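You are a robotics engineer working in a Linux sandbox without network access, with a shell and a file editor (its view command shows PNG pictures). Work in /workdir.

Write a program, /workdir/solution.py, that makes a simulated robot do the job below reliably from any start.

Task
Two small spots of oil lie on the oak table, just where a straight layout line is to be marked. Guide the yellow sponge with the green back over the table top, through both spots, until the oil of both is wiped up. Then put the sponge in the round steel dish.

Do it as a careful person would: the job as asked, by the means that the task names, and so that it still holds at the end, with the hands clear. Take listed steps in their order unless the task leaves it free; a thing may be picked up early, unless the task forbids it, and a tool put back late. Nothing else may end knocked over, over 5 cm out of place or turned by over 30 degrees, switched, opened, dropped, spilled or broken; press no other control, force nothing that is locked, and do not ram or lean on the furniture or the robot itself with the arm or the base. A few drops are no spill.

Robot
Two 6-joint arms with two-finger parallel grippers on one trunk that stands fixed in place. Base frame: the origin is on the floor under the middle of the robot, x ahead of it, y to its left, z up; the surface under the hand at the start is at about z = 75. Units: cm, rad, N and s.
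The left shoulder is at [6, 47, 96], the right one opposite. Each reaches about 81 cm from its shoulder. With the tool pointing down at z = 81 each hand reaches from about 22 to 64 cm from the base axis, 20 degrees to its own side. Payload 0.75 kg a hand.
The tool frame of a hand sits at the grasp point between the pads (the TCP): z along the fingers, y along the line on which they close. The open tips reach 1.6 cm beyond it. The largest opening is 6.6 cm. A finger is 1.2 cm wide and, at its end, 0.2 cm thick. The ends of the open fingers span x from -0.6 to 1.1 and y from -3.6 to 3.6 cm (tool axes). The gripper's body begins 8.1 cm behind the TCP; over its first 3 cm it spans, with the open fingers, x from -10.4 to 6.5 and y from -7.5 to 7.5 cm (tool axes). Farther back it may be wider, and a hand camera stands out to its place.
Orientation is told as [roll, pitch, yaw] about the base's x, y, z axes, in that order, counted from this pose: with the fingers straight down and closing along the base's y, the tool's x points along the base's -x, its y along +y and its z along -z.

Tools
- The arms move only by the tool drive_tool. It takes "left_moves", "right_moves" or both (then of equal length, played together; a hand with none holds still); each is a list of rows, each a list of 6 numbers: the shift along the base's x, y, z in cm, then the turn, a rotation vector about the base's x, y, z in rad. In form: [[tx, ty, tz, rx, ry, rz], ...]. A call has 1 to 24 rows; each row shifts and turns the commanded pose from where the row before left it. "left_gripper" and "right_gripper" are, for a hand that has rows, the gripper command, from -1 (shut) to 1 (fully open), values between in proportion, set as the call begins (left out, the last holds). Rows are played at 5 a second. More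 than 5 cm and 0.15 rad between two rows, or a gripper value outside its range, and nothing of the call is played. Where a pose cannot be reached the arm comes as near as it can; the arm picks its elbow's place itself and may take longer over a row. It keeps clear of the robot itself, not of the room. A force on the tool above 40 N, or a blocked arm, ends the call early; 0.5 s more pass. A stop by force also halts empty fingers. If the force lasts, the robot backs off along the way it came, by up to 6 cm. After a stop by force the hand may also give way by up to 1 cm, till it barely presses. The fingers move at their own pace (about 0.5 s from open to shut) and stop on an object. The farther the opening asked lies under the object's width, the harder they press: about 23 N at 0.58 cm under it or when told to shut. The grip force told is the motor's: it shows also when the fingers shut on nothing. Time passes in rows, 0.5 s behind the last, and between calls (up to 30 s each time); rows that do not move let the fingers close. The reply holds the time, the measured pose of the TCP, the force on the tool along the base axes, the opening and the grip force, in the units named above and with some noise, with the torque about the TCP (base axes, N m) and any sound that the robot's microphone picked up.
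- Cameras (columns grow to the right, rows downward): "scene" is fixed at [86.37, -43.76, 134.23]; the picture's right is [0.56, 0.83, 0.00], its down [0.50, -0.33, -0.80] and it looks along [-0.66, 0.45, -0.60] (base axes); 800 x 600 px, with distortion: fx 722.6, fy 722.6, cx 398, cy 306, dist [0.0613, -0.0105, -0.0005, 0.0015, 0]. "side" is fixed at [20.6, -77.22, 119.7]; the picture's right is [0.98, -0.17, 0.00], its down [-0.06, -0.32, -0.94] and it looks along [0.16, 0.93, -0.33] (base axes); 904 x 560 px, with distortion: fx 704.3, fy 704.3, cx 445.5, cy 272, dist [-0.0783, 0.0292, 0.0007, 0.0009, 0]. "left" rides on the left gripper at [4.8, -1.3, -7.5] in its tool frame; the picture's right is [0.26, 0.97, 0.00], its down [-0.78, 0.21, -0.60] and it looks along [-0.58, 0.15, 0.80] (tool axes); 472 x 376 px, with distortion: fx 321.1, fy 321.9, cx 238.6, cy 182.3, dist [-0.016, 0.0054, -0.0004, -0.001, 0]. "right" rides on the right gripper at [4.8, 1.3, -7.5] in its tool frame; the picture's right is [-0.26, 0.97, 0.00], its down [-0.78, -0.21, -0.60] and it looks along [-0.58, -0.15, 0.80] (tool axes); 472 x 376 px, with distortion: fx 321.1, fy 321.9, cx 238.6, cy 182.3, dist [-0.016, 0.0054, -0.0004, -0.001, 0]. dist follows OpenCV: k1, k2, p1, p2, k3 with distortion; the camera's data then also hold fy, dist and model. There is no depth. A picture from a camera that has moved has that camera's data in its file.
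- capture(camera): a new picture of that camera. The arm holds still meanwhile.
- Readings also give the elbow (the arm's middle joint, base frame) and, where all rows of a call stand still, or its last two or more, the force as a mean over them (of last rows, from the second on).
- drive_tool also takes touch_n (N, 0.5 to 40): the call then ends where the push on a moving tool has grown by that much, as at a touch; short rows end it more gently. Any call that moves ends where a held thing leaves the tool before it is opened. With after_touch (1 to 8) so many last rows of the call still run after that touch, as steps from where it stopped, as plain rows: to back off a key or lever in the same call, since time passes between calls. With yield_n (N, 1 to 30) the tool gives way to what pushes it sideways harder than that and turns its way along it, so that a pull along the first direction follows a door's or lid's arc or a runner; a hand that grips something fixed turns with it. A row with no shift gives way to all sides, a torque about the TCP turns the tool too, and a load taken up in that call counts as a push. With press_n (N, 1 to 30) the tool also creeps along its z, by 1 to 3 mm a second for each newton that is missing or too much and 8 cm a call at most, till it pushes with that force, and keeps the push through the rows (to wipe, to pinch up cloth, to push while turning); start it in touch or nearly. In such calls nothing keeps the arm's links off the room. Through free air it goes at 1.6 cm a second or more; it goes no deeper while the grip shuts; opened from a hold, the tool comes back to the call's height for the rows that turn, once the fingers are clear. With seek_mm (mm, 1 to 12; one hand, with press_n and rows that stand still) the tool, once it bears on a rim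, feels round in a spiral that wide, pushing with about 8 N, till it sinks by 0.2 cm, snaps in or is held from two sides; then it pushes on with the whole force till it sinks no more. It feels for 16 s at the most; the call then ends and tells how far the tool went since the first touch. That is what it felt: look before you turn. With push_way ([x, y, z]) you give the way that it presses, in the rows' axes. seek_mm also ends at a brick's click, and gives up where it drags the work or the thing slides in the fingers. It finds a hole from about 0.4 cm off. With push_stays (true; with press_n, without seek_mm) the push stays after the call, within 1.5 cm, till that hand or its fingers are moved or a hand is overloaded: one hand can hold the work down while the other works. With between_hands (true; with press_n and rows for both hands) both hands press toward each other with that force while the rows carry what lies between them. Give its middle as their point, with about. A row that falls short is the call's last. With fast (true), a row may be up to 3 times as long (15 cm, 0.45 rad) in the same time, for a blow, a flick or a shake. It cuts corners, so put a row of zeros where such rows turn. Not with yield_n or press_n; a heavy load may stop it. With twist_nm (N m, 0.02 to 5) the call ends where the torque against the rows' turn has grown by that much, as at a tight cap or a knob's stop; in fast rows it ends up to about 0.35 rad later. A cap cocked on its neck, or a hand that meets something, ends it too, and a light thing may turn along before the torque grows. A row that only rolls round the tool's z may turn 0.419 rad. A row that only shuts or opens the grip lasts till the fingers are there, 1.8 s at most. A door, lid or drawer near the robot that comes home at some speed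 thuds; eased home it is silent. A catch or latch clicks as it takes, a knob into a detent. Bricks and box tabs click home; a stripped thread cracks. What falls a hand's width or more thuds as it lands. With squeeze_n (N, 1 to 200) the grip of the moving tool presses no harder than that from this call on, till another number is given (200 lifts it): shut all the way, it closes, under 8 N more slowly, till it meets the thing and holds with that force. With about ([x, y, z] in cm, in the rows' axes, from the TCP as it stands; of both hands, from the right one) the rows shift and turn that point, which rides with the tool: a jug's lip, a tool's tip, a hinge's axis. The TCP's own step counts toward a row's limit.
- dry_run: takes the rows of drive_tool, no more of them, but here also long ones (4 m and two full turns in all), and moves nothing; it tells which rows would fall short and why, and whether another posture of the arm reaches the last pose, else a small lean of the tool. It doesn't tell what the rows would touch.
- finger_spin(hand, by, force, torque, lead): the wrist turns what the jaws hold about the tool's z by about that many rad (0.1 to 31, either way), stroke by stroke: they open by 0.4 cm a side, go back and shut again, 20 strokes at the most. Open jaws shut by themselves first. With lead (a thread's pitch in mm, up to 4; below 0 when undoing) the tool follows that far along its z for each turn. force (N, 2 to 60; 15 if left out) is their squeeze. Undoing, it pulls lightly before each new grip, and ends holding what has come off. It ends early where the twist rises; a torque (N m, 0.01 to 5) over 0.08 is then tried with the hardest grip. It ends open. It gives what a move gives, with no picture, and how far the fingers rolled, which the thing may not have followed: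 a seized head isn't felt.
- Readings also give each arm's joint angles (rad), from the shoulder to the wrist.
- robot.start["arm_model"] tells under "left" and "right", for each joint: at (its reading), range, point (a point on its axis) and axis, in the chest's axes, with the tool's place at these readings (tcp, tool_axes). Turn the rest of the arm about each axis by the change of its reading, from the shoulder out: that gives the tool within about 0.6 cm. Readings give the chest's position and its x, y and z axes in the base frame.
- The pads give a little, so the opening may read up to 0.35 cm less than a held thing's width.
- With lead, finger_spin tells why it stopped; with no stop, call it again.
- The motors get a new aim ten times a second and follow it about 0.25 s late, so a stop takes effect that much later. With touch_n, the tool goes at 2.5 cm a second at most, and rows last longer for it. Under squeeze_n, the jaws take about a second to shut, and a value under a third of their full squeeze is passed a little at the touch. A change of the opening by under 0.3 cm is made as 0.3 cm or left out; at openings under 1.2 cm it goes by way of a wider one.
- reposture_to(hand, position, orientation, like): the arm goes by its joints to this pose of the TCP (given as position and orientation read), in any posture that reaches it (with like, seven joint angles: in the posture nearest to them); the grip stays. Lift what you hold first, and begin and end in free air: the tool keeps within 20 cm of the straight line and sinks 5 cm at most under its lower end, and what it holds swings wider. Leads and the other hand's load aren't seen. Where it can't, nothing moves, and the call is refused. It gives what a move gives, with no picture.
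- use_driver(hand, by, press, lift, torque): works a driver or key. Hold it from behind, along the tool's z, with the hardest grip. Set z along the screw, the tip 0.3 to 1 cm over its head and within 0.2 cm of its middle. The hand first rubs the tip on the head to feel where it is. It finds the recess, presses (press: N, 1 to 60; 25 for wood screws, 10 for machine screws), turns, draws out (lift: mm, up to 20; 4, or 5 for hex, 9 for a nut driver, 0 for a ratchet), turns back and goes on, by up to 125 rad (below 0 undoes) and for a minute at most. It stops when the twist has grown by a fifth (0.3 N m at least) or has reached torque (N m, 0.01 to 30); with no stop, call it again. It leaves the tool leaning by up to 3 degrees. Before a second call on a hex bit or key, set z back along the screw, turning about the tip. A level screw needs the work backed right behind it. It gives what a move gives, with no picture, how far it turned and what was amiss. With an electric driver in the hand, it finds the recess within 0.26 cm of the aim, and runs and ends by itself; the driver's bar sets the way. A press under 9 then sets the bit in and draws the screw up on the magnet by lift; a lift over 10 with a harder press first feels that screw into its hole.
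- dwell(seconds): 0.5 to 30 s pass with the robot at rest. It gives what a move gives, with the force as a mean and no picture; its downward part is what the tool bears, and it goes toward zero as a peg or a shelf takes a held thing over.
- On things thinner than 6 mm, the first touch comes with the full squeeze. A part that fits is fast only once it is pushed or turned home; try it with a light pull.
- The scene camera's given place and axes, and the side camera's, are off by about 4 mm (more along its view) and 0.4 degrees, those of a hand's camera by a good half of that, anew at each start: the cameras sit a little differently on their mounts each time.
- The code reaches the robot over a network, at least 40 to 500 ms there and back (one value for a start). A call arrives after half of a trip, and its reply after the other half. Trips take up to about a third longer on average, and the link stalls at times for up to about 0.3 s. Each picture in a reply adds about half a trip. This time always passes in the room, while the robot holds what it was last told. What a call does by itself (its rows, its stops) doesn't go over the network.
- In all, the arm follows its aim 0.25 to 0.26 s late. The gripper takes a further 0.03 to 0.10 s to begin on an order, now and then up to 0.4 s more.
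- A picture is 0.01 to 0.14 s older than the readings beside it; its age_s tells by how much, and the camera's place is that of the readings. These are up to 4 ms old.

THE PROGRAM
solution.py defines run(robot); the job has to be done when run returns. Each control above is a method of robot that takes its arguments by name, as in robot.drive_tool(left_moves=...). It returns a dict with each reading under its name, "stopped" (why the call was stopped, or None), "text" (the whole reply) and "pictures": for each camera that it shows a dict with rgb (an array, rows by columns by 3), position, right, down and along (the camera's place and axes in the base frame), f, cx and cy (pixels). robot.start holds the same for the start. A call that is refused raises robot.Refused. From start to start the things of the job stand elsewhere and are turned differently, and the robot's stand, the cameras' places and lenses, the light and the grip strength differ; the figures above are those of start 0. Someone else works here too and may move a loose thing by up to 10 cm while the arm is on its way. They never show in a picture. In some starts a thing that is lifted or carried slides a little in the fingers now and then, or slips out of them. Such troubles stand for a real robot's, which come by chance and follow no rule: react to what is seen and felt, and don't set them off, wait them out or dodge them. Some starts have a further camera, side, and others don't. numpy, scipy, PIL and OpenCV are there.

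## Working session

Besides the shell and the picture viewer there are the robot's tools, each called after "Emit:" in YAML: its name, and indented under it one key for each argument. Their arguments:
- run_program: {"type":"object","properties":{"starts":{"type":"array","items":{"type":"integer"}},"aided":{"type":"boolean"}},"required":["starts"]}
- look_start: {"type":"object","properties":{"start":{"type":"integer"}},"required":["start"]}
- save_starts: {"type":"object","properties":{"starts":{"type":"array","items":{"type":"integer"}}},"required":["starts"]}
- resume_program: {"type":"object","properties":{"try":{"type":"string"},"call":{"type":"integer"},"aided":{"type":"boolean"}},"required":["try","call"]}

Start 0 reads:
time: 0.0
left_position: [34.1, 9.52, 97.61]
left_orientation: [0.014, 0.009, 0.0]
left_wrist_force: [-1.1, 0.1, 0.3]
left_wrist_torque: [-0.02, -0.04, -0.02]
left_grip_width: 6.59
left_gripper_force: 0.1
left_joint angles: [0.929, 0.408, 0.0, 1.281, 0.0, 1.468, 0.927]
left_elbow: [16.4, 33.09, 121.2]
right_position: [44.25, -31.2, 100.33]
right_orientation: [-0.002, 0.011, 0.0]
right_wrist_force: [-0.5, -0.5, -0.1]
right_wrist_torque: [-0.03, 0.03, 0.04]
right_grip_width: 6.59
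right_gripper_force: 0.1
right_joint angles: [0.391, 0.202, 0.0, 1.499, 0.003, 1.452, 0.387]
right_elbow: [17.0, -42.51, 124.21]
chest position: [-0.02, 0.02, 95.99]
chest axes: [[1.0, 0.0, 0.0], [0.0, 1.0, 0.0], [0.0, 0.0, 1.0]]
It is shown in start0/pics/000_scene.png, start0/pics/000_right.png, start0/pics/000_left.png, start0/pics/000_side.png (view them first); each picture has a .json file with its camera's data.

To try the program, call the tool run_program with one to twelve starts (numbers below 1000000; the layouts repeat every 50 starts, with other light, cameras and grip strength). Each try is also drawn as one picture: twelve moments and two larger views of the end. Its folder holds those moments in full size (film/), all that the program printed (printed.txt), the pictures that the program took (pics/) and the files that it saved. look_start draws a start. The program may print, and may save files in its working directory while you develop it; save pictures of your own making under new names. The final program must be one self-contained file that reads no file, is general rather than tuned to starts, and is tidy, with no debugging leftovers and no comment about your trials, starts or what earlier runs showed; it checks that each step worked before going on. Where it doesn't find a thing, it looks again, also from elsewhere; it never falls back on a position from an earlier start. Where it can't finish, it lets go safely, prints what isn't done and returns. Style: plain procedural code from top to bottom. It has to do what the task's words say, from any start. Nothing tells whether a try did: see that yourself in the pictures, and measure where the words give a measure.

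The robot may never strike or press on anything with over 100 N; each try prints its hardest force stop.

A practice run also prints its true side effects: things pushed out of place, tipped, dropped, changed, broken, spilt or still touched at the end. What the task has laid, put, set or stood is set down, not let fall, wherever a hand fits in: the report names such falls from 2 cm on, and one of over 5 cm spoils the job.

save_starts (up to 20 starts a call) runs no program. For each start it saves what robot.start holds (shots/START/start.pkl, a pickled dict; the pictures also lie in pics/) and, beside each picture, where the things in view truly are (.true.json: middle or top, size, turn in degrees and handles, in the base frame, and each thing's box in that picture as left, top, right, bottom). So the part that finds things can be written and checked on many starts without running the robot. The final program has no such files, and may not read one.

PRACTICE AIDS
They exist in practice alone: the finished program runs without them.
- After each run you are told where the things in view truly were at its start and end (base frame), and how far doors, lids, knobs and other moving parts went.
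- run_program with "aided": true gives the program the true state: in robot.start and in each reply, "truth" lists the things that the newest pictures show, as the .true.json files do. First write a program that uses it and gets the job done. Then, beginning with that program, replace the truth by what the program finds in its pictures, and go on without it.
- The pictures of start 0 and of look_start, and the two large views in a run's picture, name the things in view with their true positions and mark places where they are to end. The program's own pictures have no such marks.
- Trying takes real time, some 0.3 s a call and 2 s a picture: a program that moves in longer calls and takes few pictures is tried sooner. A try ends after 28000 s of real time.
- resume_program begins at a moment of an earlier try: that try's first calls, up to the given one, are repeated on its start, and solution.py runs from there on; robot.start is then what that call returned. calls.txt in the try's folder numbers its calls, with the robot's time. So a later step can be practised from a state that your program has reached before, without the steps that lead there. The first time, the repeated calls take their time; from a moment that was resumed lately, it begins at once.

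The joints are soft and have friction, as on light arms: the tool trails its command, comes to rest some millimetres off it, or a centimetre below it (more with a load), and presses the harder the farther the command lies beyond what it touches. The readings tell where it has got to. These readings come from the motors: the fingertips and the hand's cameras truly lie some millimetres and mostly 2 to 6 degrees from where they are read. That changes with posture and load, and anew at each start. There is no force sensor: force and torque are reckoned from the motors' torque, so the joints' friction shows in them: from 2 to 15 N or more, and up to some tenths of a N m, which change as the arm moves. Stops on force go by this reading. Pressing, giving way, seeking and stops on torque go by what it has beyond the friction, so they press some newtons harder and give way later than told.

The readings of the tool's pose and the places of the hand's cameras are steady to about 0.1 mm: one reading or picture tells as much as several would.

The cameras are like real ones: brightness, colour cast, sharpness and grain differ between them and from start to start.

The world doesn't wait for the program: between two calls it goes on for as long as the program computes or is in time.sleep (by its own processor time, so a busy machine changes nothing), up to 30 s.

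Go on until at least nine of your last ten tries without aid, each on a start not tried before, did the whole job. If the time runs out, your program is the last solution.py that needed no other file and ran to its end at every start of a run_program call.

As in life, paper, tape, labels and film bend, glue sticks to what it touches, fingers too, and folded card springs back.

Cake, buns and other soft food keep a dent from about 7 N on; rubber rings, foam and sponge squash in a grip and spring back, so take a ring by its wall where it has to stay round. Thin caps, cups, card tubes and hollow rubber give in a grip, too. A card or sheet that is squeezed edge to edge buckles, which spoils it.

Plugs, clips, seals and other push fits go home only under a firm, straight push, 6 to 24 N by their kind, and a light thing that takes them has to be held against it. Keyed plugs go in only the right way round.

```bash
cd /workdir; ls -laR . | head -50; cat start0/pics/*.json
```

```text
.:
total 16
drwxr-xr-x  4 agent agent 4096 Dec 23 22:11 .
drwxr-xr-x 22 root  root  4096 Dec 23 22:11 ..
drwxr-xr-x  2 agent agent 4096 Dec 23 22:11 pics
drwxr-xr-x  3 agent agent 4096 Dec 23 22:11 start0

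./pics:
total 8
drwxr-xr-x 2 agent agent 4096 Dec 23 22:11 .
drwxr-xr-x 4 agent agent 4096 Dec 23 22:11 ..

./start0:
total 12
drwxr-xr-x 3 agent agent 4096 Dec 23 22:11 .
drwxr-xr-x 4 agent agent 4096 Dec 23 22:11 ..
drwxr-xr-x 2 agent agent 4096 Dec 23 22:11 pics

./start0/pics:
total 1824
drwxr-xr-x 2 agent agent   4096 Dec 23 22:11 .
drwxr-xr-x 3 agent agent   4096 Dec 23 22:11 ..
-rw-r--r-- 1 agent agent    273 Jan  1  1970 000_left.json
-rw-r--r-- 1 agent agent 224778 Jan  1  1970 000_left.png
-rw-r--r-- 1 agent agent    275 Jan  1  1970 000_right.json
-rw-r--r-- 1 agent agent 248682 Jan  1  1970 000_right.png
-rw-r--r-- 1 agent agent    273 Jan  1  1970 000_scene.json
-rw-r--r-- 1 agent agent 681361 Jan  1  1970 000_scene.png
-rw-r--r-- 1 agent agent    273 Jan  1  1970 000_side.json
-rw-r--r-- 1 agent agent 682822 Jan  1  1970 000_side.png
{"position": [29.38, 8.14, 105.17], "right": [-0.2554, 0.9667, 0.0136], "down": [0.7816, 0.1981, 0.5915], "along": [0.5692, 0.1617, -0.8061], "f": 321.1, "cx": 238.6, "cy": 182.3, "fy": 321.9, "dist": [-0.016, 0.0054, -0.0004, -0.001, 0], "model": "radial", "age_s": 0.035}{"position": [39.56, -29.98, 107.85], "right": [0.255, 0.9669, -0.0052], "down": [0.7825, -0.2032, 0.5886], "along": [0.568, -0.1542, -0.8084], "f": 321.1, "cx": 238.6, "cy": 182.3, "fy": 321.9, "dist": [-0.016, 0.0054, -0.0004, -0.001, 0], "model": "radial", "age_s": 0.046}{"position": [86.37, -43.76, 134.23], "right": [0.5589, 0.8293, 0.0], "down": [0.4967, -0.3348, -0.8007], "along": [-0.664, 0.4475, -0.599], "f": 722.6, "cx": 398.0, "cy": 306.0, "fy": 722.6, "dist": [0.0613, -0.0105, -0.0005, 0.0015, 0], "model": "radial", "age_s": 0.053}{"position": [20.6, -77.22, 119.7], "right": [0.9848, -0.1735, 0.0], "down": [-0.0571, -0.3242, -0.9442], "along": [0.1639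, 0.9299, -0.3292], "f": 704.3, "cx": 445.5, "cy": 272.0, "fy": 704.3, "dist": [-0.0783, 0.0292, 0.0007, 0.0009, 0], "model": "radial", "age_s": 0.093}
```

View /workdir/start0/pics/000_scene.png

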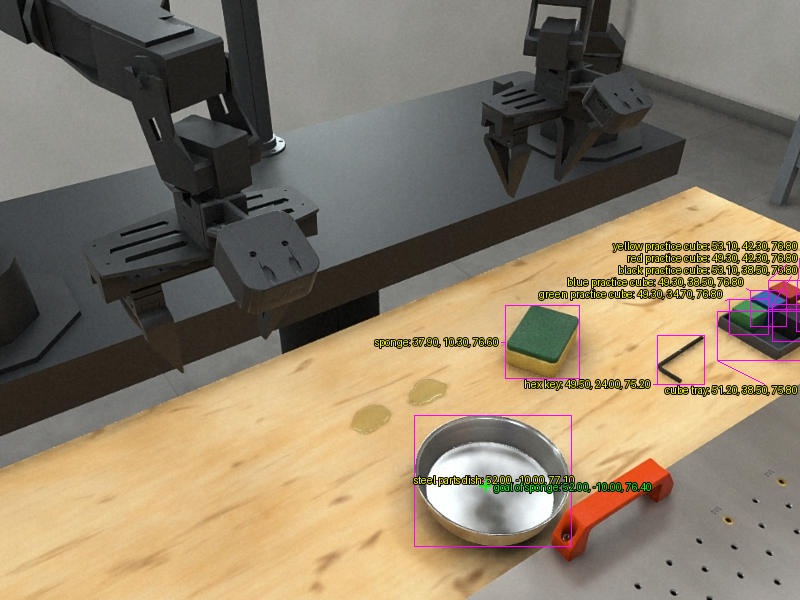

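View /workdir/start0/pics/000_right.png

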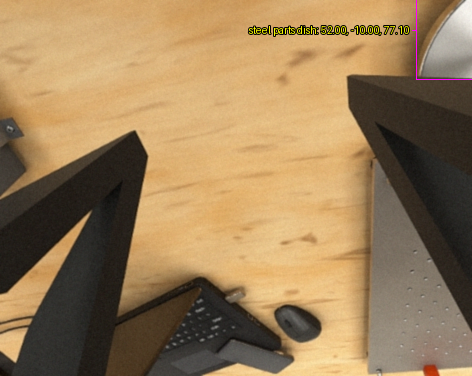

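View /workdir/start0/pics/000_left.png

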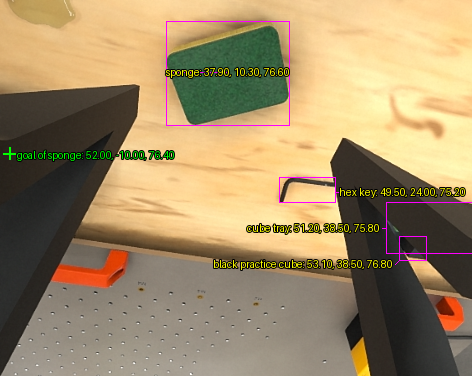

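View /workdir/start0/pics/000_side.png

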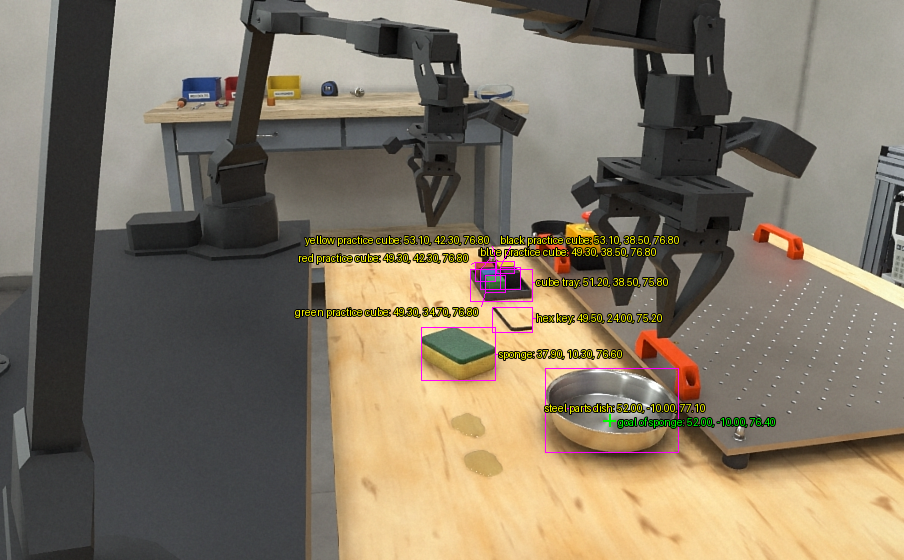

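Emit:
save_starts:
  starts: [0,1,2,3,4,5,6,7,8,9,10,11,12,13,14,15,16,17,18,19]

```text
shots/0: start.pkl, pics/000_scene.true.json, pics/000_right.true.json, pics/000_left.true.json, pics/000_side.true.json
shots/1: start.pkl, pics/000_scene.true.json, pics/000_right.true.json, pics/000_left.true.json, pics/000_side.true.json
shots/2: start.pkl, pics/000_scene.true.json, pics/000_right.true.json, pics/000_left.true.json, pics/000_side.true.json
shots/3: start.pkl, pics/000_scene.true.json, pics/000_right.true.json, pics/000_left.true.json, pics/000_side.true.json
shots/4: start.pkl, pics/000_scene.true.json, pics/000_right.true.json, pics/000_left.true.json, pics/000_side.true.json
shots/5: start.pkl, pics/000_scene.true.json, pics/000_right.true.json, pics/000_left.true.json, pics/000_side.true.json
shots/6: start.pkl, pics/000_scene.true.json, pics/000_right.true.json, pics/000_left.true.json, pics/000_side.true.json
shots/7: start.pkl, pics/000_scene.true.json, pics/000_right.true.json, pics/000_left.true.json, pics/000_side.true.json
shots/8: start.pkl, pics/000_scene.true.json, pics/000_right.true.json, pics/000_left.true.json, pics/000_side.true.json
shots/9: start.pkl, pics/000_scene.true.json, pics/000_right.true.json, pics/000_left.true.json, pics/000_side.true.json
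shots/10: start.pkl, pics/000_scene.true.json, pics/000_right.true.json, pics/000_left.true.json, pics/000_side.true.json
shots/11: start.pkl, pics/000_scene.true.json, pics/000_right.true.json, pics/000_left.true.json, pics/000_side.true.json
shots/12: start.pkl, pics/000_scene.true.json, pics/000_right.true.json, pics/000_left.true.json, pics/000_side.true.json
shots/13: start.pkl, pics/000_scene.true.json, pics/000_right.true.json, pics/000_left.true.json, pics/000_side.true.json
shots/14: start.pkl, pics/000_scene.true.json, pics/000_right.true.json, pics/000_left.true.json, pics/000_side.true.json
shots/15: start.pkl, pics/000_scene.true.json, pics/000_right.true.json, pics/000_left.true.json, pics/000_side.true.json
shots/16: start.pkl, pics/000_scene.true.json, pics/000_right.true.json, pics/000_left.true.json, pics/000_side.true.json
shots/17: start.pkl, pics/000_scene.true.json, pics/000_right.true.json, pics/000_left.true.json, pics/000_side.true.json
shots/18: start.pkl, pics/000_scene.true.json, pics/000_right.true.json, pics/000_left.true.json, pics/000_side.true.json
shots/19: start.pkl, pics/000_scene.true.json, pics/000_right.true.json, pics/000_left.true.json, pics/000_side.true.json
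```

```bash
cd /workdir; ls -R shots | head -40; nproc; free -g; python3 -c "import cv2, numpy, scipy; print(cv2.__version__, numpy.__version__, scipy.__version__)"; pip list 2>/dev/null | head -50
```

```text
shots:
0
1
10
11
12
13
14
15
16
17
18
19
2
3
4
5
6
7
8
9

shots/0:
pics
start.pkl

shots/0/pics:
000_left.json
000_left.png
000_left.true.json
000_right.json
000_right.png
000_right.true.json
000_scene.json
000_scene.png
000_scene.true.json
000_side.json
000_side.png
000_side.true.json

2
               total        used        free      shared  buff/cache   available
Mem:               3           0           3           0           0           3
Swap:              0           0           0
4.12.0 2.3.5 1.16.1
```

```bash
cd /workdir; cat shots/0/pics/000_scene.true.json; echo; python3 -c "
import pickle
s=pickle.load(open('shots/0/start.pkl','rb'))
for k,v in s.items():
    if k=='pictures':
        for c,p in v.items():
            print(c,{a:(b if a!='rgb' else b.shape) for a,b in p.items()})
    else: print(k,':',v)
"
```

```text
{"time_s": 0.0, "things": [{"name": "sponge", "centre": [37.9, 10.3, 76.6], "corners": [[42.6, 7.7, 75.3], [38.5, 15.7, 75.3], [33.2, 12.9, 75.3], [37.3, 4.9, 76.7]], "top_z": 78.2, "box": [505, 305, 579, 378]}, {"name": "parts dish", "top": [52.0, -10.0, 76.4], "size": [9.4, 9.4], "yaw": -90.0}, {"name": "hex key", "centre": [49.5, 24.0, 75.2], "size": [9.5, 3.6, 0.5], "yaw": -86.0, "tilt": 0, "foot_top_z": [75.0, 75.5], "handles": [[47.9, 24.8, 75.2]], "box": [657, 335, 704, 384]}, {"name": "steel parts dish", "centre": [52.0, -10.0, 77.1], "size": [15.0, 14.6, 4.2], "yaw": -90.0, "tilt": 0, "foot_top_z": [75.0, 79.2], "box": [414, 415, 571, 546]}, {"name": "green practice cube", "centre": [49.3, 34.7, 76.8], "size": [3.0, 3.0,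 3.0], "yaw": -88.0, "tilt": 0, "foot_top_z": [75.3, 78.3], "box": [729, 299, 768, 334]}, {"name": "blue practice cube", "centre": [49.3, 38.5, 76.8], "size": [3.0, 3.0, 3.0], "yaw": -90.0, "tilt": 0, "foot_top_z": [75.3, 78.3], "box": [750, 290, 786, 326]}, {"name": "cube tray", "centre": [51.2, 38.5, 75.8], "size": [12.2, 8.4, 1.6], "yaw": -90.0, "tilt": 0, "foot_top_z": [75.0, 76.6], "box": [717, 311, 811, 360]}, {"name": "black practice cube", "centre": [53.1, 38.5, 76.8], "size": [3.0, 3.0, 3.0], "yaw": -89.0, "tilt": 0, "foot_top_z": [75.3, 78.3], "box": [772, 304, 811, 341]}, {"name": "red practice cube", "centre": [49.3, 42.3, 76.8], "size": [3.0, 3.0, 3.0], "yaw": -92.0, "tilt": 0, "foot_top_z": [75.3, 78.3], "box": [768, 280, 804, 309]}, {"name": "yellow practice cube", "centre": [53.1, 42.3, 76.8], "size": [3.0, 3.0, 3.0], "yaw": -91.0, "tilt": 0, "foot_top_z": [75.3, 78.3], "box": [796, 294, 811, 331]}]}
stopped : None
text : time: 0.0
left_position: [34.1, 9.52, 97.61]
left_orientation: [0.014, 0.009, 0.0]
left_wrist_force: [-1.1, 0.1, 0.3]
left_wrist_torque: [-0.02, -0.04, -0.02]
left_grip_width: 6.59
left_gripper_force: 0.1
left_joint angles: [0.929, 0.408, 0.0, 1.281, 0.0, 1.468, 0.927]
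left_elbow: [16.4, 33.09, 121.2]
right_position: [44.25, -31.2, 100.33]
right_orientation: [-0.002, 0.011, 0.0]
right_wrist_force: [-0.5, -0.5, -0.1]
right_wrist_torque: [-0.03, 0.03, 0.04]
right_grip_width: 6.59
right_gripper_force: 0.1
right_joint angles: [0.391, 0.202, 0.0, 1.499, 0.003, 1.452, 0.387]
right_elbow: [17.0, -42.51, 124.21]
chest position: [-0.02, 0.02, 95.99]
chest axes: [[1.0, 0.0, 0.0], [0.0, 1.0, 0.0], [0.0, 0.0, 1.0]]
time : 0.0
left_position : [34.1, 9.52, 97.61]
left_orientation : [0.014, 0.009, 0.0]
left_wrist_force : [-1.1, 0.1, 0.3]
left_wrist_torque : [-0.02, -0.04, -0.02]
left_grip_width : 6.59
left_gripper_force : 0.1
left_joint angles : [0.929, 0.408, 0.0, 1.281, 0.0, 1.468, 0.927]
left_elbow : [16.4, 33.09, 121.2]
right_position : [44.25, -31.2, 100.33]
right_orientation : [-0.002, 0.011, 0.0]
right_wrist_force : [-0.5, -0.5, -0.1]
right_wrist_torque : [-0.03, 0.03, 0.04]
right_grip_width : 6.59
right_gripper_force : 0.1
right_joint angles : [0.391, 0.202, 0.0, 1.499, 0.003, 1.452, 0.387]
right_elbow : [17.0, -42.51, 124.21]
chest position : [-0.02, 0.02, 95.99]
chest axes : [[1.0, 0.0, 0.0], [0.0, 1.0, 0.0], [0.0, 0.0, 1.0]]
scene {'position': array([ 86.37, -43.76, 134.23]), 'right': array([0.5589, 0.8293, 0.    ]), 'down': array([ 0.4967, -0.3348, -0.8007]), 'along': array([-0.664 ,  0.4475, -0.599 ]), 'f': 722.6, 'cx': 398.0, 'cy': 306.0, 'fy': 722.6, 'dist': array([ 0.0613, -0.0105, -0.0005,  0.0015,  0.    ]), 'model': 'radial', 'age_s': 0.053, 'rgb': (600, 800, 3)}
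right {'position': array([ 39.56, -29.98, 107.85]), 'right': array([ 0.255 ,  0.9669, -0.0052]), 'down': array([ 0.7825, -0.2032,  0.5886]), 'along': array([ 0.568 , -0.1542, -0.8084]), 'f': 321.1, 'cx': 238.6, 'cy': 182.3, 'fy': 321.9, 'dist': array([-0.016 ,  0.0054, -0.0004, -0.001 ,  0.    ]), 'model': 'radial', 'age_s': 0.046, 'rgb': (376, 472, 3)}
left {'position': array([ 29.38,   8.14, 105.17]), 'right': array([-0.2554,  0.9667,  0.0136]), 'down': array([0.7816, 0.1981, 0.5915]), 'along': array([ 0.5692,  0.1617, -0.8061]), 'f': 321.1, 'cx': 238.6, 'cy': 182.3, 'fy': 321.9, 'dist': array([-0.016 ,  0.0054, -0.0004, -0.001 ,  0.    ]), 'model': 'radial', 'age_s': 0.035, 'rgb': (376, 472, 3)}
side {'position': array([ 20.6 , -77.22, 119.7 ]), 'right': array([ 0.9848, -0.1735,  0.    ]), 'down': array([-0.0571, -0.3242, -0.9442]), 'along': array([ 0.1639,  0.9299, -0.3292]), 'f': 704.3, 'cx': 445.5, 'cy': 272.0, 'fy': 704.3, 'dist': array([-0.0783,  0.0292,  0.0007,  0.0009,  0.    ]), 'model': 'radial', 'age_s': 0.093, 'rgb': (560, 904, 3)}
arm_model : {'left': {'at': [0.92782, 0.40876, 0.0, 1.28142, 0.00017, 1.468, 0.92642], 'range': [[-3.05433, 3.05433], [-1.81514, 1.22173], [0.0, 0.0], [0.03491, 3.10669], [-3.05433, 3.05433], [-1.8326, 2.19911], [-3.05433, 3.05433]], 'point': [[6.0, 47.0, -4.8], [6.0, 47.0, 0.0], [6.0, 47.0, 0.0], [16.43, 33.09, 25.16], [28.33, 17.19, 22.78], [34.29, 9.25, 21.59], [34.18, 9.38, 11.12]], 'axis': [[0.0, 0.0, -1.0], [0.8003, 0.5996, 0.0], [0.0, 0.0, 0.0], [0.8003, 0.5996, 0.0], [-0.5954, 0.7946, 0.119], [0.8003, 0.5996, -0.0001], [0.0099, -0.0131, 0.9999]], 'slides': [False, False, False, False, False, False, False], 'tcp': [34.1, 9.51, 1.62], 'tool_axes': [[-1.0, 0.0005, 0.0091], [0.0006, 0.9999, 0.0131], [-0.0091, 0.0131, -0.9999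]]}, 'right': {'at': [0.39026, 0.20193, 0.0, 1.49941, 0.00314, 1.45124, 0.38834], 'range': [[-3.05433, 3.05433], [-1.81514, 1.22173], [0.0, 0.0], [0.03491, 3.10669], [-3.05433, 3.05433], [-1.8326, 2.19911], [-3.05433, 3.05433]], 'point': [[6.0, -47.0, -4.81], [6.0, -47.0, 0.0], [6.0, -47.0, 0.0], [16.96, -42.49, 28.2], [35.3, -34.95, 25.59], [44.47, -31.17, 24.29], [44.35, -31.19, 13.82]], 'axis': [[0.0, 0.0, 1.0], [-0.3804, 0.9248, 0.0], [0.0, 0.0, 0.0], [-0.3804, 0.9248, 0.0], [0.9169, 0.3772, -0.1301], [-0.3801, 0.925, 0.0032], [-0.0114, -0.0013, -0.9999]], 'slides': [False, False, False, False, False, False, False], 'tcp': [44.25, -31.2, 4.32], 'tool_axes': [[-0.9999, -0.0007, 0.0106], [-0.0008, 1.0, -0.0012], [-0.0106, -0.0013, -0.9999]]}}
```

```bash
cd /workdir; mkdir -p view; cat > mont.py <<'EOF'
import sys,cv2,numpy as np,os
def mont(files,out,cols,w):
    ims=[]
    for f in files:
        im=cv2.imread(f) if os.path.exists(f) else np.zeros((300,400,3),np.uint8)
        h=int(w*0.75)
        s=min(w/im.shape[1],h/im.shape[0])
        im=cv2.resize(im,None,fx=s,fy=s,interpolation=cv2.INTER_AREA)
        c=np.zeros((h,w,3),np.uint8); c[:im.shape[0],:im.shape[1]]=im[:h,:w]
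        cv2.putText(c,f[-34:],(3,14),0,0.45,(0,0,255),1)
        ims.append(c)
    while len(ims)%cols: ims.append(np.zeros_like(ims[0]))
    cv2.imwrite(out,np.vstack([np.hstack(ims[i:i+cols]) for i in range(0,len(ims),cols)]))
if __name__=='__main__':
    mont(sys.argv[4:],sys.argv[1],int(sys.argv[2]),int(sys.argv[3]))
EOF
python3 mont.py view/a.png 4 500 $(for i in $(seq 1 12); do echo shots/$i/pics/000_scene.png; done)
```

```text
(no output)
```

View /workdir/view/a.png

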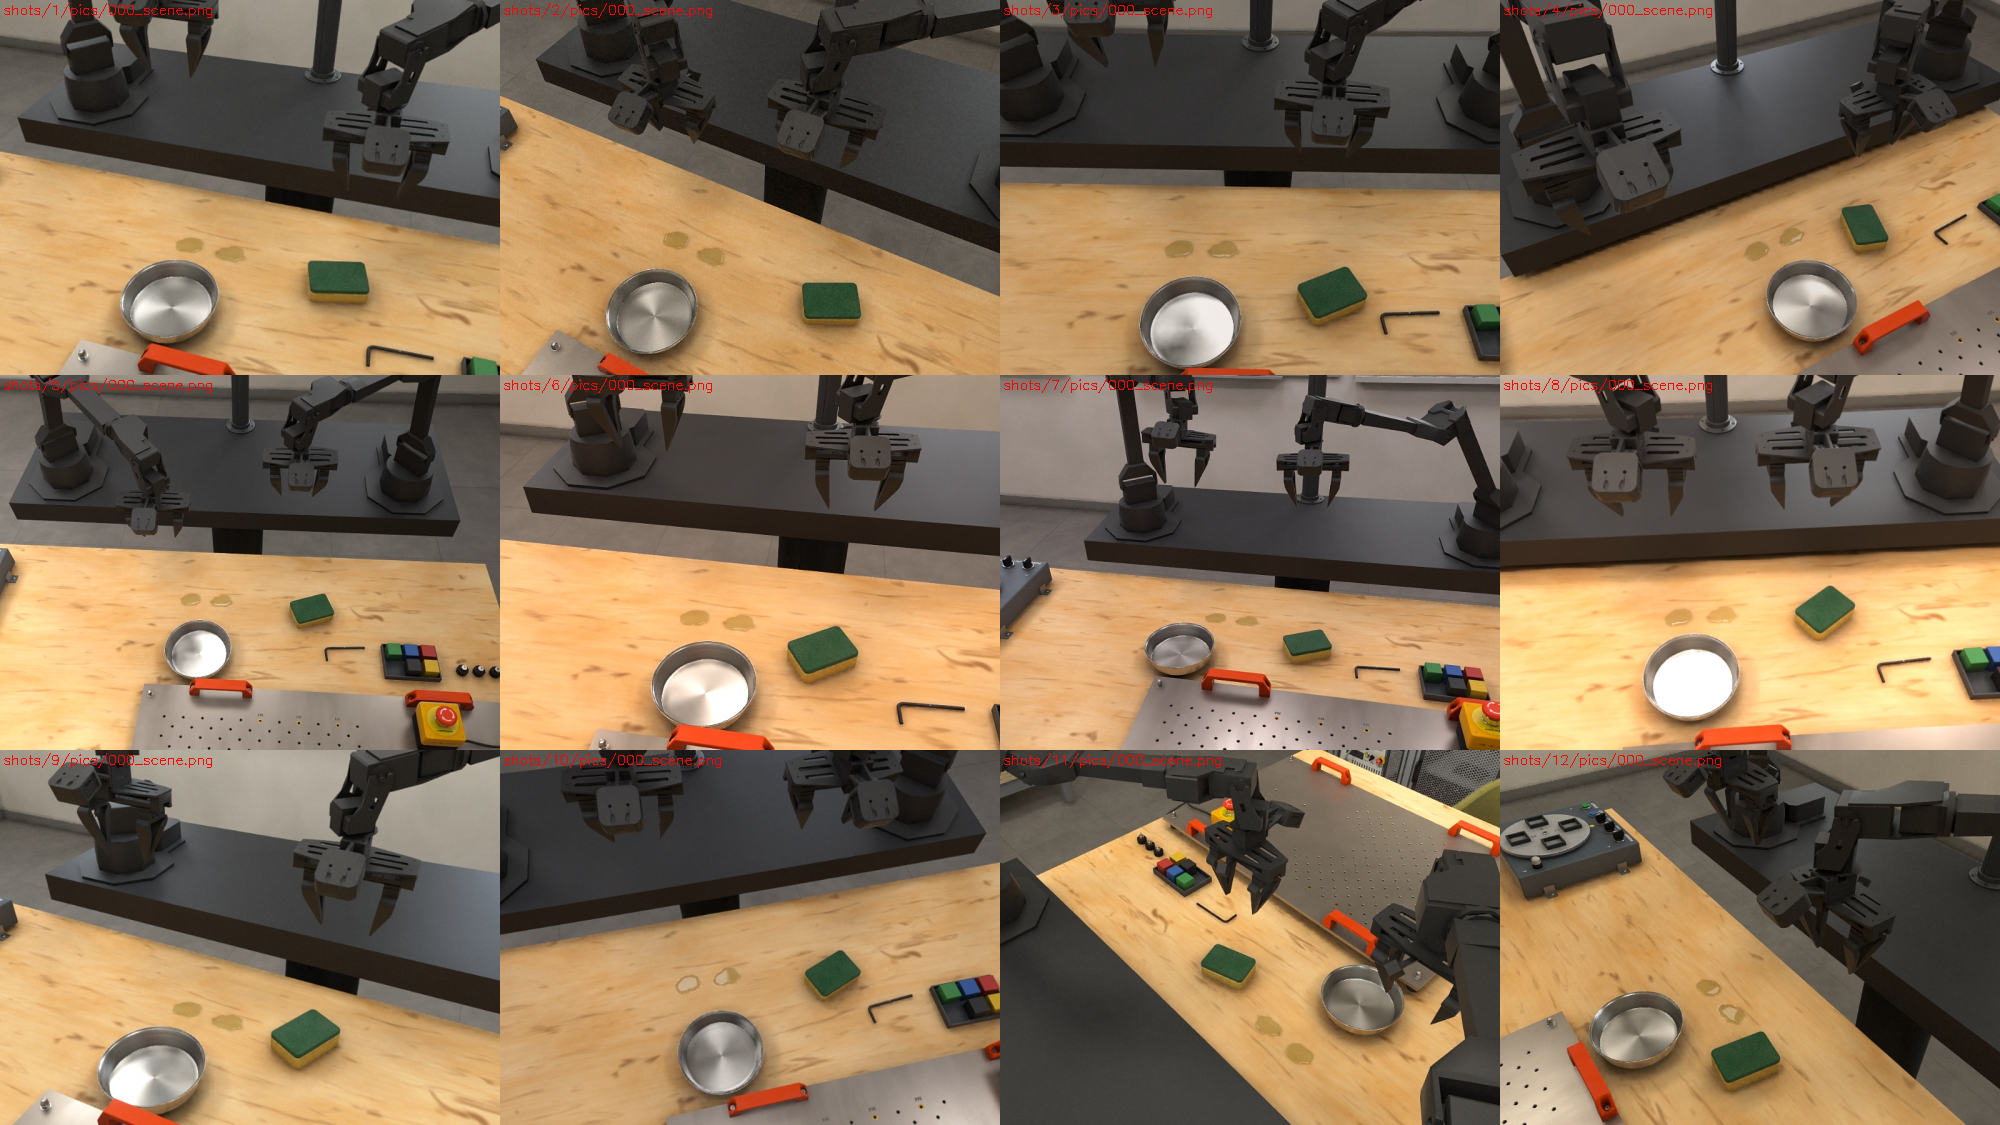

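Emit:
save_starts:
  starts: [20,21,22,23,24,25,26,27,28,29,30,31,32,33,34,35,36,37,38,39]

```text
shots/20: start.pkl, pics/000_scene.true.json, pics/000_right.true.json, pics/000_left.true.json, pics/000_side.true.json
shots/21: start.pkl, pics/000_scene.true.json, pics/000_right.true.json, pics/000_left.true.json, pics/000_side.true.json
shots/22: start.pkl, pics/000_scene.true.json, pics/000_right.true.json, pics/000_left.true.json, pics/000_side.true.json
shots/23: start.pkl, pics/000_scene.true.json, pics/000_right.true.json, pics/000_left.true.json, pics/000_side.true.json
shots/24: start.pkl, pics/000_scene.true.json, pics/000_right.true.json, pics/000_left.true.json, pics/000_side.true.json
shots/25: start.pkl, pics/000_scene.true.json, pics/000_right.true.json, pics/000_left.true.json, pics/000_side.true.json
shots/26: start.pkl, pics/000_scene.true.json, pics/000_right.true.json, pics/000_left.true.json, pics/000_side.true.json
shots/27: start.pkl, pics/000_scene.true.json, pics/000_right.true.json, pics/000_left.true.json, pics/000_side.true.json
shots/28: start.pkl, pics/000_scene.true.json, pics/000_right.true.json, pics/000_left.true.json, pics/000_side.true.json
shots/29: start.pkl, pics/000_scene.true.json, pics/000_right.true.json, pics/000_left.true.json, pics/000_side.true.json
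shots/30: start.pkl, pics/000_scene.true.json, pics/000_right.true.json, pics/000_left.true.json, pics/000_side.true.json
shots/31: start.pkl, pics/000_scene.true.json, pics/000_right.true.json, pics/000_left.true.json, pics/000_side.true.json
shots/32: start.pkl, pics/000_scene.true.json, pics/000_right.true.json, pics/000_left.true.json, pics/000_side.true.json
shots/33: start.pkl, pics/000_scene.true.json, pics/000_right.true.json, pics/000_left.true.json, pics/000_side.true.json
shots/34: start.pkl, pics/000_scene.true.json, pics/000_right.true.json, pics/000_left.true.json, pics/000_side.true.json
shots/35: start.pkl, pics/000_scene.true.json, pics/000_right.true.json, pics/000_left.true.json, pics/000_side.true.json
shots/36: start.pkl, pics/000_scene.true.json, pics/000_right.true.json, pics/000_left.true.json, pics/000_side.true.json
shots/37: start.pkl, pics/000_scene.true.json, pics/000_right.true.json, pics/000_left.true.json, pics/000_side.true.json
shots/38: start.pkl, pics/000_scene.true.json, pics/000_right.true.json, pics/000_left.true.json, pics/000_side.true.json
shots/39: start.pkl, pics/000_scene.true.json, pics/000_right.true.json, pics/000_left.true.json, pics/000_side.true.json
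```

```bash
cd /workdir; cat > tab.py <<'EOF'
import pickle,json,glob,os,numpy as np
np.set_printoptions(precision=1,suppress=True)
for i in sorted(int(d) for d in os.listdir('shots')):
    s=pickle.load(open(f'shots/{i}/start.pkl','rb'))
    th={}
    for f in glob.glob(f'shots/{i}/pics/*.true.json'):
        for t in json.load(open(f))['things']: th[t['name']]=t
    sp=th.get('sponge'); d=th.get('steel parts dish')
    c=np.array(sp['corners']); e1=c[1]-c[0]; e2=c[2]-c[1]
    print(i,'sp',sp['centre'],sp['top_z'],'L%.1f W%.1f yaw%.0f'%(np.hypot(*e1[:2]),np.hypot(*e2[:2]),np.degrees(np.arctan2(e1[1],e1[0]))),'dish',d['centre'],d['size'],d['foot_top_z'],'hex',th.get('hex key',{}).get('centre'),'L',s['left_position'],'R',s['right_position'],'side' in s['pictures'],s['pictures']['scene']['position'], s['pictures']['scene']['rgb'].shape[:2])
EOF
python3 tab.py; cat shots/*/pics/*.true.json | grep -o '"name": "[^"]*"' | sort | uniq -c
```

```text
0 sp [37.9, 10.3, 76.6] 78.2 L9.0 W6.0 yaw117 dish [52.0, -10.0, 77.1] [15.0, 14.6, 4.2] [75.0, 79.2] hex [49.5, 24.0, 75.2] L [34.1, 9.52, 97.61] R [44.25, -31.2, 100.33] True [ 86.4 -43.8 134.2] (600, 800)
1 sp [38.5, 13.2, 76.6] 78.2 L9.0 W6.0 yaw104 dish [50.7, -11.2, 77.1] [15.0, 14.6, 4.2] [75.0, 79.2] hex [49.5, 24.0, 75.2] L [38.56, 16.0, 97.77] R [31.17, -16.87, 107.96] True [ 95.5  14.4 140.6] (600, 800)
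2 sp [40.7, 22.3, 76.6] 78.2 L8.9 W5.9 yaw117 dish [56.2, -3.6, 77.1] [15.0, 14.6, 4.2] [75.0, 79.2] hex [54.5, 29.0, 75.2] L [32.56, 14.05, 103.08] R [33.8, -10.42, 97.72] True [ 80.9  27.4 157. ] (600, 800)
3 sp [46.0, 11.7, 76.6] 78.2 L8.9 W6.0 yaw115 dish [52.0, -10.0, 77.1] [15.0, 14.6, 4.2] [75.0, 79.2] hex [49.5, 24.0, 75.2] L [34.12, 9.3, 97.69] R [30.41, -18.21, 109.35] True [ 90.9  -0.9 146.4] (600, 800)
4 sp [36.7, 1.9, 76.6] 78.2 L9.0 W6.0 yaw163 dish [46.3, -16.9, 77.1] [15.0, 14.6, 4.2] [75.0, 79.2] hex [44.5, 19.0, 75.2] L [35.37, 1.2, 97.57] R [41.87, -42.68, 108.5] True [ 78.7 -46.3 145.2] (600, 800)
5 sp [43.9, 21.3, 76.6] 78.2 L9.0 W6.0 yaw110 dish [57.0, -5.0, 77.1] [15.0, 14.6, 4.2] [75.0, 79.2] hex [54.5, 29.0, 75.2] L [31.76, 15.62, 105.11] R [39.02, -14.98, 97.76] True [113.3   8.9 179.3] (600, 800)
6 sp [47.0, 3.1, 76.6] 78.2 L8.9 W6.0 yaw123 dish [56.8, -13.4, 77.1] [15.0, 14.6, 4.2] [75.0, 79.2] hex [54.5, 19.0, 75.2] L [35.01, 5.2, 97.57] R [37.63, -25.7, 106.31] True [100.2   0.  137.5] (600, 800)
7 sp [45.0, 3.8, 76.6] 78.2 L8.9 W6.0 yaw115 dish [51.5, -23.3, 77.1] [15.0, 14.6, 4.2] [75.0, 79.2] hex [49.5, 19.0, 75.2] L [28.97, 2.06, 104.99] R [32.57, -26.18, 109.75] True [133.1   5.8 149.4] (600, 800)
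8 sp [32.9, 17.3, 76.6] 78.2 L8.9 W6.1 yaw126 dish [45.2, -6.2, 77.1] [15.0, 14.6, 4.2] [75.0, 79.2] hex [44.5, 29.0, 75.2] L [33.42, 11.53, 103.27] R [33.68, -10.71, 103.38] True [ 86.2  -0.7 145.9] (600, 800)
9 sp [35.8, 7.3, 76.6] 78.2 L9.0 W6.0 yaw153 dish [52.0, -10.0, 77.1] [15.0, 14.6, 4.2] [75.0, 79.2] hex [49.5, 24.0, 75.2] L [33.71, 10.78, 97.73] R [34.62, -23.43, 102.5] True [ 92.3  23.2 132.2] (600, 800)
10 sp [40.9, 19.3, 76.6] 78.2 L9.0 W6.0 yaw111 dish [52.0, -5.0, 77.1] [15.0, 14.6, 4.2] [75.0, 79.2] hex [49.5, 29.0, 75.2] L [31.37, 16.49, 108.82] R [26.57, -11.61, 108.76] True [ 77.9  -5.4 157.8] (600, 800)
11 sp [34.5, 8.6, 76.6] 78.2 L9.0 W6.0 yaw107 dish [46.3, -15.0, 77.1] [15.0, 14.6, 4.2] [75.0, 79.2] hex [44.5, 24.0, 75.2] L [35.11, 4.63, 97.57] R [34.81, -27.69, 101.3] True [ -7.3 -41.2 152.5] (600, 800)
12 sp [45.5, 4.6, 76.6] 78.2 L9.0 W6.1 yaw170 dish [57.0, -10.0, 77.1] [15.0, 14.6, 4.2] [75.0, 79.2] hex [54.5, 24.0, 75.2] L [34.12, 9.4, 97.69] R [31.78, -15.67, 104.05] True [ 73.1  45.2 141.9] (600, 800)
13 sp [44.8, 12.2, 76.6] 78.2 L9.0 W6.0 yaw161 dish [50.7, -7.5, 77.1] [15.0, 14.6, 4.2] [75.0, 79.2] hex [49.5, 29.0, 75.2] L [32.25, 14.59, 102.2] R [36.96, -19.56, 103.76] True [ 96.4 -15.5 134.3] (600, 800)
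14 sp [32.7, 12.4, 76.6] 78.2 L6.0 W9.0 yaw144 dish [51.2, -3.1, 77.1] [15.0, 14.6, 4.2] [75.0, 79.2] hex [49.5, 29.0, 75.2] L [27.37, 9.7, 107.79] R [32.66, -13.69, 103.78] True [ 95.2   6.1 137.8] (600, 800)
15 sp [44.5, 8.8, 76.6] 78.2 L9.0 W6.0 yaw163 dish [52.0, -15.0, 77.1] [15.0, 14.6, 4.2] [75.0, 79.2] hex [49.5, 19.0, 75.2] L [34.62, 7.35, 97.66] R [36.62, -28.09, 109.04] True [ 92.6  -6.5 143. ] (600, 800)
16 sp [46.9, 0.5, 76.6] 78.2 L9.0 W6.0 yaw168 dish [55.3, -14.3, 77.1] [15.0, 14.6, 4.2] [75.0, 79.2] hex [54.5, 19.0, 75.2] L [35.3, 2.65, 97.58] R [35.7, -29.06, 105.9] True [ 83.3 -43.8 144. ] (600, 800)
17 sp [42.1, 6.5, 76.6] 78.2 L6.0 W9.0 yaw143 dish [51.0, -17.5, 77.1] [15.0, 14.6, 4.2] [75.0, 79.2] hex [49.5, 24.0, 75.2] L [34.44, 8.06, 97.67] R [47.03, -37.51, 100.52] True [ 80.8 -53.1 137.4] (600, 800)
18 sp [51.4, 10.0, 76.6] 78.2 L6.0 W9.0 yaw114 dish [57.0, -10.0, 77.1] [15.0, 14.6, 4.2] [75.0, 79.2] hex [54.5, 24.0, 75.2] L [32.64, 13.81, 105.82] R [36.82, -24.92, 99.98] True [ 91.4 -35.8 139. ] (600, 800)
19 sp [41.4, 6.9, 76.6] 78.2 L9.0 W6.0 yaw169 dish [55.8, -14.8, 77.1] [15.0, 14.6, 4.2] [75.0, 79.2] hex [54.5, 24.0, 75.2] L [34.58, 7.58, 101.52] R [44.5, -30.93, 102.23] True [ 85.4 -54.4 134.2] (600, 800)
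20 sp [46.4, 16.9, 76.6] 78.2 L9.1 W6.0 yaw134 dish [52.0, -5.0, 77.1] [15.0, 14.6, 4.2] [75.0, 79.2] hex [49.5, 29.0, 75.2] L [33.6, 11.23, 103.25] R [32.86, -13.15, 100.16] True [ 87.4  17.3 148.6] (600, 800)
21 sp [37.7, 7.1, 76.6] 78.2 L6.0 W9.0 yaw169 dish [50.8, -7.8, 77.1] [15.0, 14.6, 4.2] [75.0, 79.2] hex [49.5, 24.0, 75.2] L [34.08, 9.82, 101.62] R [35.7, -21.88, 105.51] True [ 90.8 -25.2 137.3] (600, 800)
22 sp [36.0, 15.8, 76.6] 78.2 L5.9 W9.0 yaw114 dish [52.0, -5.0, 77.1] [15.0, 14.6, 4.2] [75.0, 79.2] hex [49.5, 29.0, 75.2] L [32.99, 12.96, 104.64] R [26.71, -11.25, 106.39] True [ 94.2 -22.3 134.5] (600, 800)
23 sp [42.8, 6.9, 76.6] 78.2 L9.0 W6.0 yaw151 dish [52.0, -10.0, 77.1] [15.0, 14.6, 4.2] [75.0, 79.2] hex [49.5, 24.0, 75.2] L [34.5, 7.88, 100.97] R [30.97, -17.22, 107.69] True [ 89.2  18.2 142.3] (600, 800)
24 sp [40.0, 13.6, 76.6] 78.2 L9.0 W6.0 yaw91 dish [51.1, -14.4, 77.1] [15.0, 14.6, 4.2] [75.0, 79.2] hex [49.5, 24.0, 75.2] L [34.84, 6.39, 101.18] R [35.24, -22.59, 105.1] True [114.2  -8.4 174.6] (600, 800)
25 sp [42.5, 19.7, 76.6] 78.2 L9.0 W5.9 yaw97 dish [49.7, -11.8, 77.1] [15.0, 14.6, 4.2] [75.0, 79.2] hex [49.5, 24.0, 75.2] L [34.25, 8.77, 97.71] R [26.39, -11.96, 107.29] True [ 83.7  38.9 145.1] (600, 800)
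26 sp [41.5, 17.1, 76.6] 78.2 L8.9 W6.0 yaw177 dish [52.0, -5.0, 77.1] [15.0, 14.6, 4.2] [75.0, 79.2] hex [49.5, 29.0, 75.2] L [26.96, 10.72, 106.08] R [33.07, -12.76, 105.05] True [ 95.5  -5.9 139.3] (600, 800)
27 sp [38.8, 10.7, 76.6] 78.2 L5.9 W8.9 yaw175 dish [52.0, -15.0, 77.1] [15.0, 14.6, 4.2] [75.0, 79.2] hex [49.5, 19.0, 75.2] L [34.56, 7.72, 99.99] R [41.68, -35.01, 106.07] True [ -7.9 -44.1 149.5] (600, 800)
28 sp [41.6, 7.8, 76.6] 78.2 L6.0 W9.0 yaw111 dish [52.0, -15.0, 77.1] [15.0, 14.6, 4.2] [75.0, 79.2] hex [49.5, 19.0, 75.2] L [35.18, 3.64, 97.62] R [40.58, -28.12, 100.51] True [ 86.3  11.9 146. ] (600, 800)
29 sp [38.6, 3.8, 76.6] 78.2 L6.0 W9.0 yaw92 dish [51.5, -10.8, 77.1] [15.0, 14.6, 4.2] [75.0, 79.2] hex [49.5, 24.0, 75.2] L [35.02, 5.05, 100.71] R [44.45, -30.35, 102.31] True [ 74.8 -23.4 155.1] (600, 800)
30 sp [41.1, 4.2, 76.6] 78.2 L6.0 W8.9 yaw164 dish [47.0, -15.0, 77.1] [15.0, 14.6, 4.2] [75.0, 79.2] hex [44.5, 19.0, 75.2] L [28.59, 5.09, 106.34] R [41.57, -27.53, 102.15] True [ 90.4 -30.6 133.1] (600, 800)
31 sp [36.3, 12.0, 76.6] 78.2 L6.0 W9.0 yaw159 dish [55.7, -16.9, 77.1] [15.0, 14.6, 4.2] [75.0, 79.2] hex [54.5, 24.0, 75.2] L [33.64, 10.94, 97.8] R [31.41, -16.4, 106.5] True [104.3  -8.  137.3] (600, 800)
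32 sp [45.4, 7.2, 76.6] 78.2 L6.0 W8.9 yaw148 dish [55.7, -18.1, 77.1] [15.0, 14.6, 4.2] [75.0, 79.2] hex [54.5, 24.0, 75.2] L [33.92, 10.18, 97.72] R [30.67, -17.71, 107.5] True [ 71.9  28.1 157.1] (600, 800)
33 sp [42.0, 10.1, 76.6] 78.2 L6.0 W8.9 yaw137 dish [50.6, -10.4, 77.1] [15.0, 14.6, 4.2] [75.0, 79.2] hex [49.5, 24.0, 75.2] L [34.53, 7.83, 97.72] R [31.49, -16.27, 107.53] True [ 91.5  14.4 142.3] (600, 800)
34 sp [36.7, 17.1, 76.6] 78.2 L6.0 W9.1 yaw136 dish [50.6, -15.0, 77.1] [15.0, 14.6, 4.2] [75.0, 79.2] hex [49.5, 24.0, 75.2] L [38.81, 15.54, 97.77] R [30.39, -18.23, 107.76] True [ 83.6 -43.3 139. ] (600, 800)
35 sp [40.5, 15.0, 76.6] 78.2 L9.0 W6.0 yaw124 dish [50.5, -3.5, 77.1] [15.0, 14.6, 4.2] [75.0, 79.2] hex [49.5, 29.0, 75.2] L [31.64, 15.93, 104.31] R [27.15, -10.25, 107.17] True [ 79.2 -33.6 142.3] (600, 800)
36 sp [30.7, 9.2, 76.6] 78.2 L6.0 W9.0 yaw108 dish [51.3, -7.4, 77.1] [15.0, 14.6, 4.2] [75.0, 79.2] hex [49.5, 24.0, 75.2] L [32.94, 13.09, 105.09] R [39.47, -25.47, 101.5] True [ 89.1 -26.4 139.9] (600, 800)
37 sp [32.2, 7.5, 76.6] 78.2 L6.0 W9.0 yaw111 dish [52.0, -10.0, 77.1] [15.0, 14.6, 4.2] [75.0, 79.2] hex [49.5, 24.0, 75.2] L [27.58, 9.05, 105.8] R [31.58, -16.11, 104.09] True [ 99.7  -7.3 132.3] (600, 800)
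38 sp [33.4, 17.5, 76.6] 78.2 L9.0 W5.9 yaw145 dish [44.6, -11.8, 77.1] [15.0, 14.6, 4.2] [75.0, 79.2] hex [44.5, 24.0, 75.2] L [33.72, 10.94, 103.67] R [35.24, -22.54, 103.37] True [-11.6  41.9 146.6] (600, 800)
39 sp [38.8, 7.3, 76.6] 78.2 L6.0 W9.0 yaw118 dish [56.3, -19.3, 77.1] [15.0, 14.6, 4.2] [75.0, 79.2] hex [54.5, 24.0, 75.2] L [28.77, 3.67, 106.53] R [36.44, -20.5, 105.23] True [100.   21.6 135.9] (600, 800)
    108 "name": "black practice cube"
    128 "name": "blue practice cube"
    108 "name": "cube tray"
    148 "name": "green practice cube"
    160 "name": "hex key"
      4 "name": "laptop lid"
      4 "name": "memory stick"
    160 "name": "parts dish"
     92 "name": "red practice cube"
    160 "name": "sponge"
    160 "name": "steel parts dish"
      8 "name": "thumb screw"
     16 "name": "turntable power switch"
     16 "name": "yellow box stop button"
     16 "name": "yellow box stop release knob"
     60 "name": "yellow practice cube"
      8 "name": "yellow stop box"
```

```bash
cd /workdir; cat > common.py <<'EOF'
import pickle,json,glob,os,numpy as np,cv2
def load(i): return pickle.load(open(f'shots/{i}/start.pkl','rb'))
def truth(i):
    th={}
    for f in glob.glob(f'shots/{i}/pics/*.true.json'):
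        for t in json.load(open(f))['things']: th[t['name']]=t
    return th
def project(p,P):
    P=np.asarray(P,float)-p['position']
    x=P@p['right'];y=P@p['down'];z=P@p['along']
    z=np.where(z>1e-3,z,np.nan)
    x=x/z;y=y/z
    k1,k2,p1,p2,k3=p.get('dist',np.zeros(5))
    r2=x*x+y*y; g=1+r2*(k1+r2*(k2+r2*k3))
    xd=x*g+2*p1*x*y+p2*(r2+2*x*x); yd=y*g+p1*(r2+2*y*y)+2*p2*x*y
    return np.stack([p['f']*xd+p['cx'],p.get('fy',p['f'])*yd+p['cy']],-1)
def rectify(p,z,x0=20,x1=66,y0=-35,y1=35,res=0.1):
    X,Y=np.meshgrid(np.arange(x0,x1,res),np.arange(y0,y1,res),indexing='ij')
    uv=np.nan_to_num(project(p,np.stack([X,Y,np.full_like(X,z)],-1)),nan=-1e4).astype(np.float32)
    return cv2.remap(p['rgb'],uv[...,0],uv[...,1],cv2.INTER_LINEAR)
EOF
python3 - <<'EOF'
from common import *
for part in range(2):
    ims=[]
    for i in range(20*part,20*part+20):
        s=load(i); im=rectify(s['pictures']['scene'],75,res=0.14)[:,:,::-1].copy()
        cv2.putText(im,str(i),(3,20),0,0.7,(0,0,255),2); ims.append(im)
    cv2.imwrite(f'view/r{part}.png',np.vstack([np.hstack(ims[k:k+4]) for k in range(0,20,4)]))
EOF
python3 mont.py view/b.png 5 400 $(for i in $(seq 1 20); do echo shots/$i/pics/000_left.png; done)
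```

```text
(no output)
```

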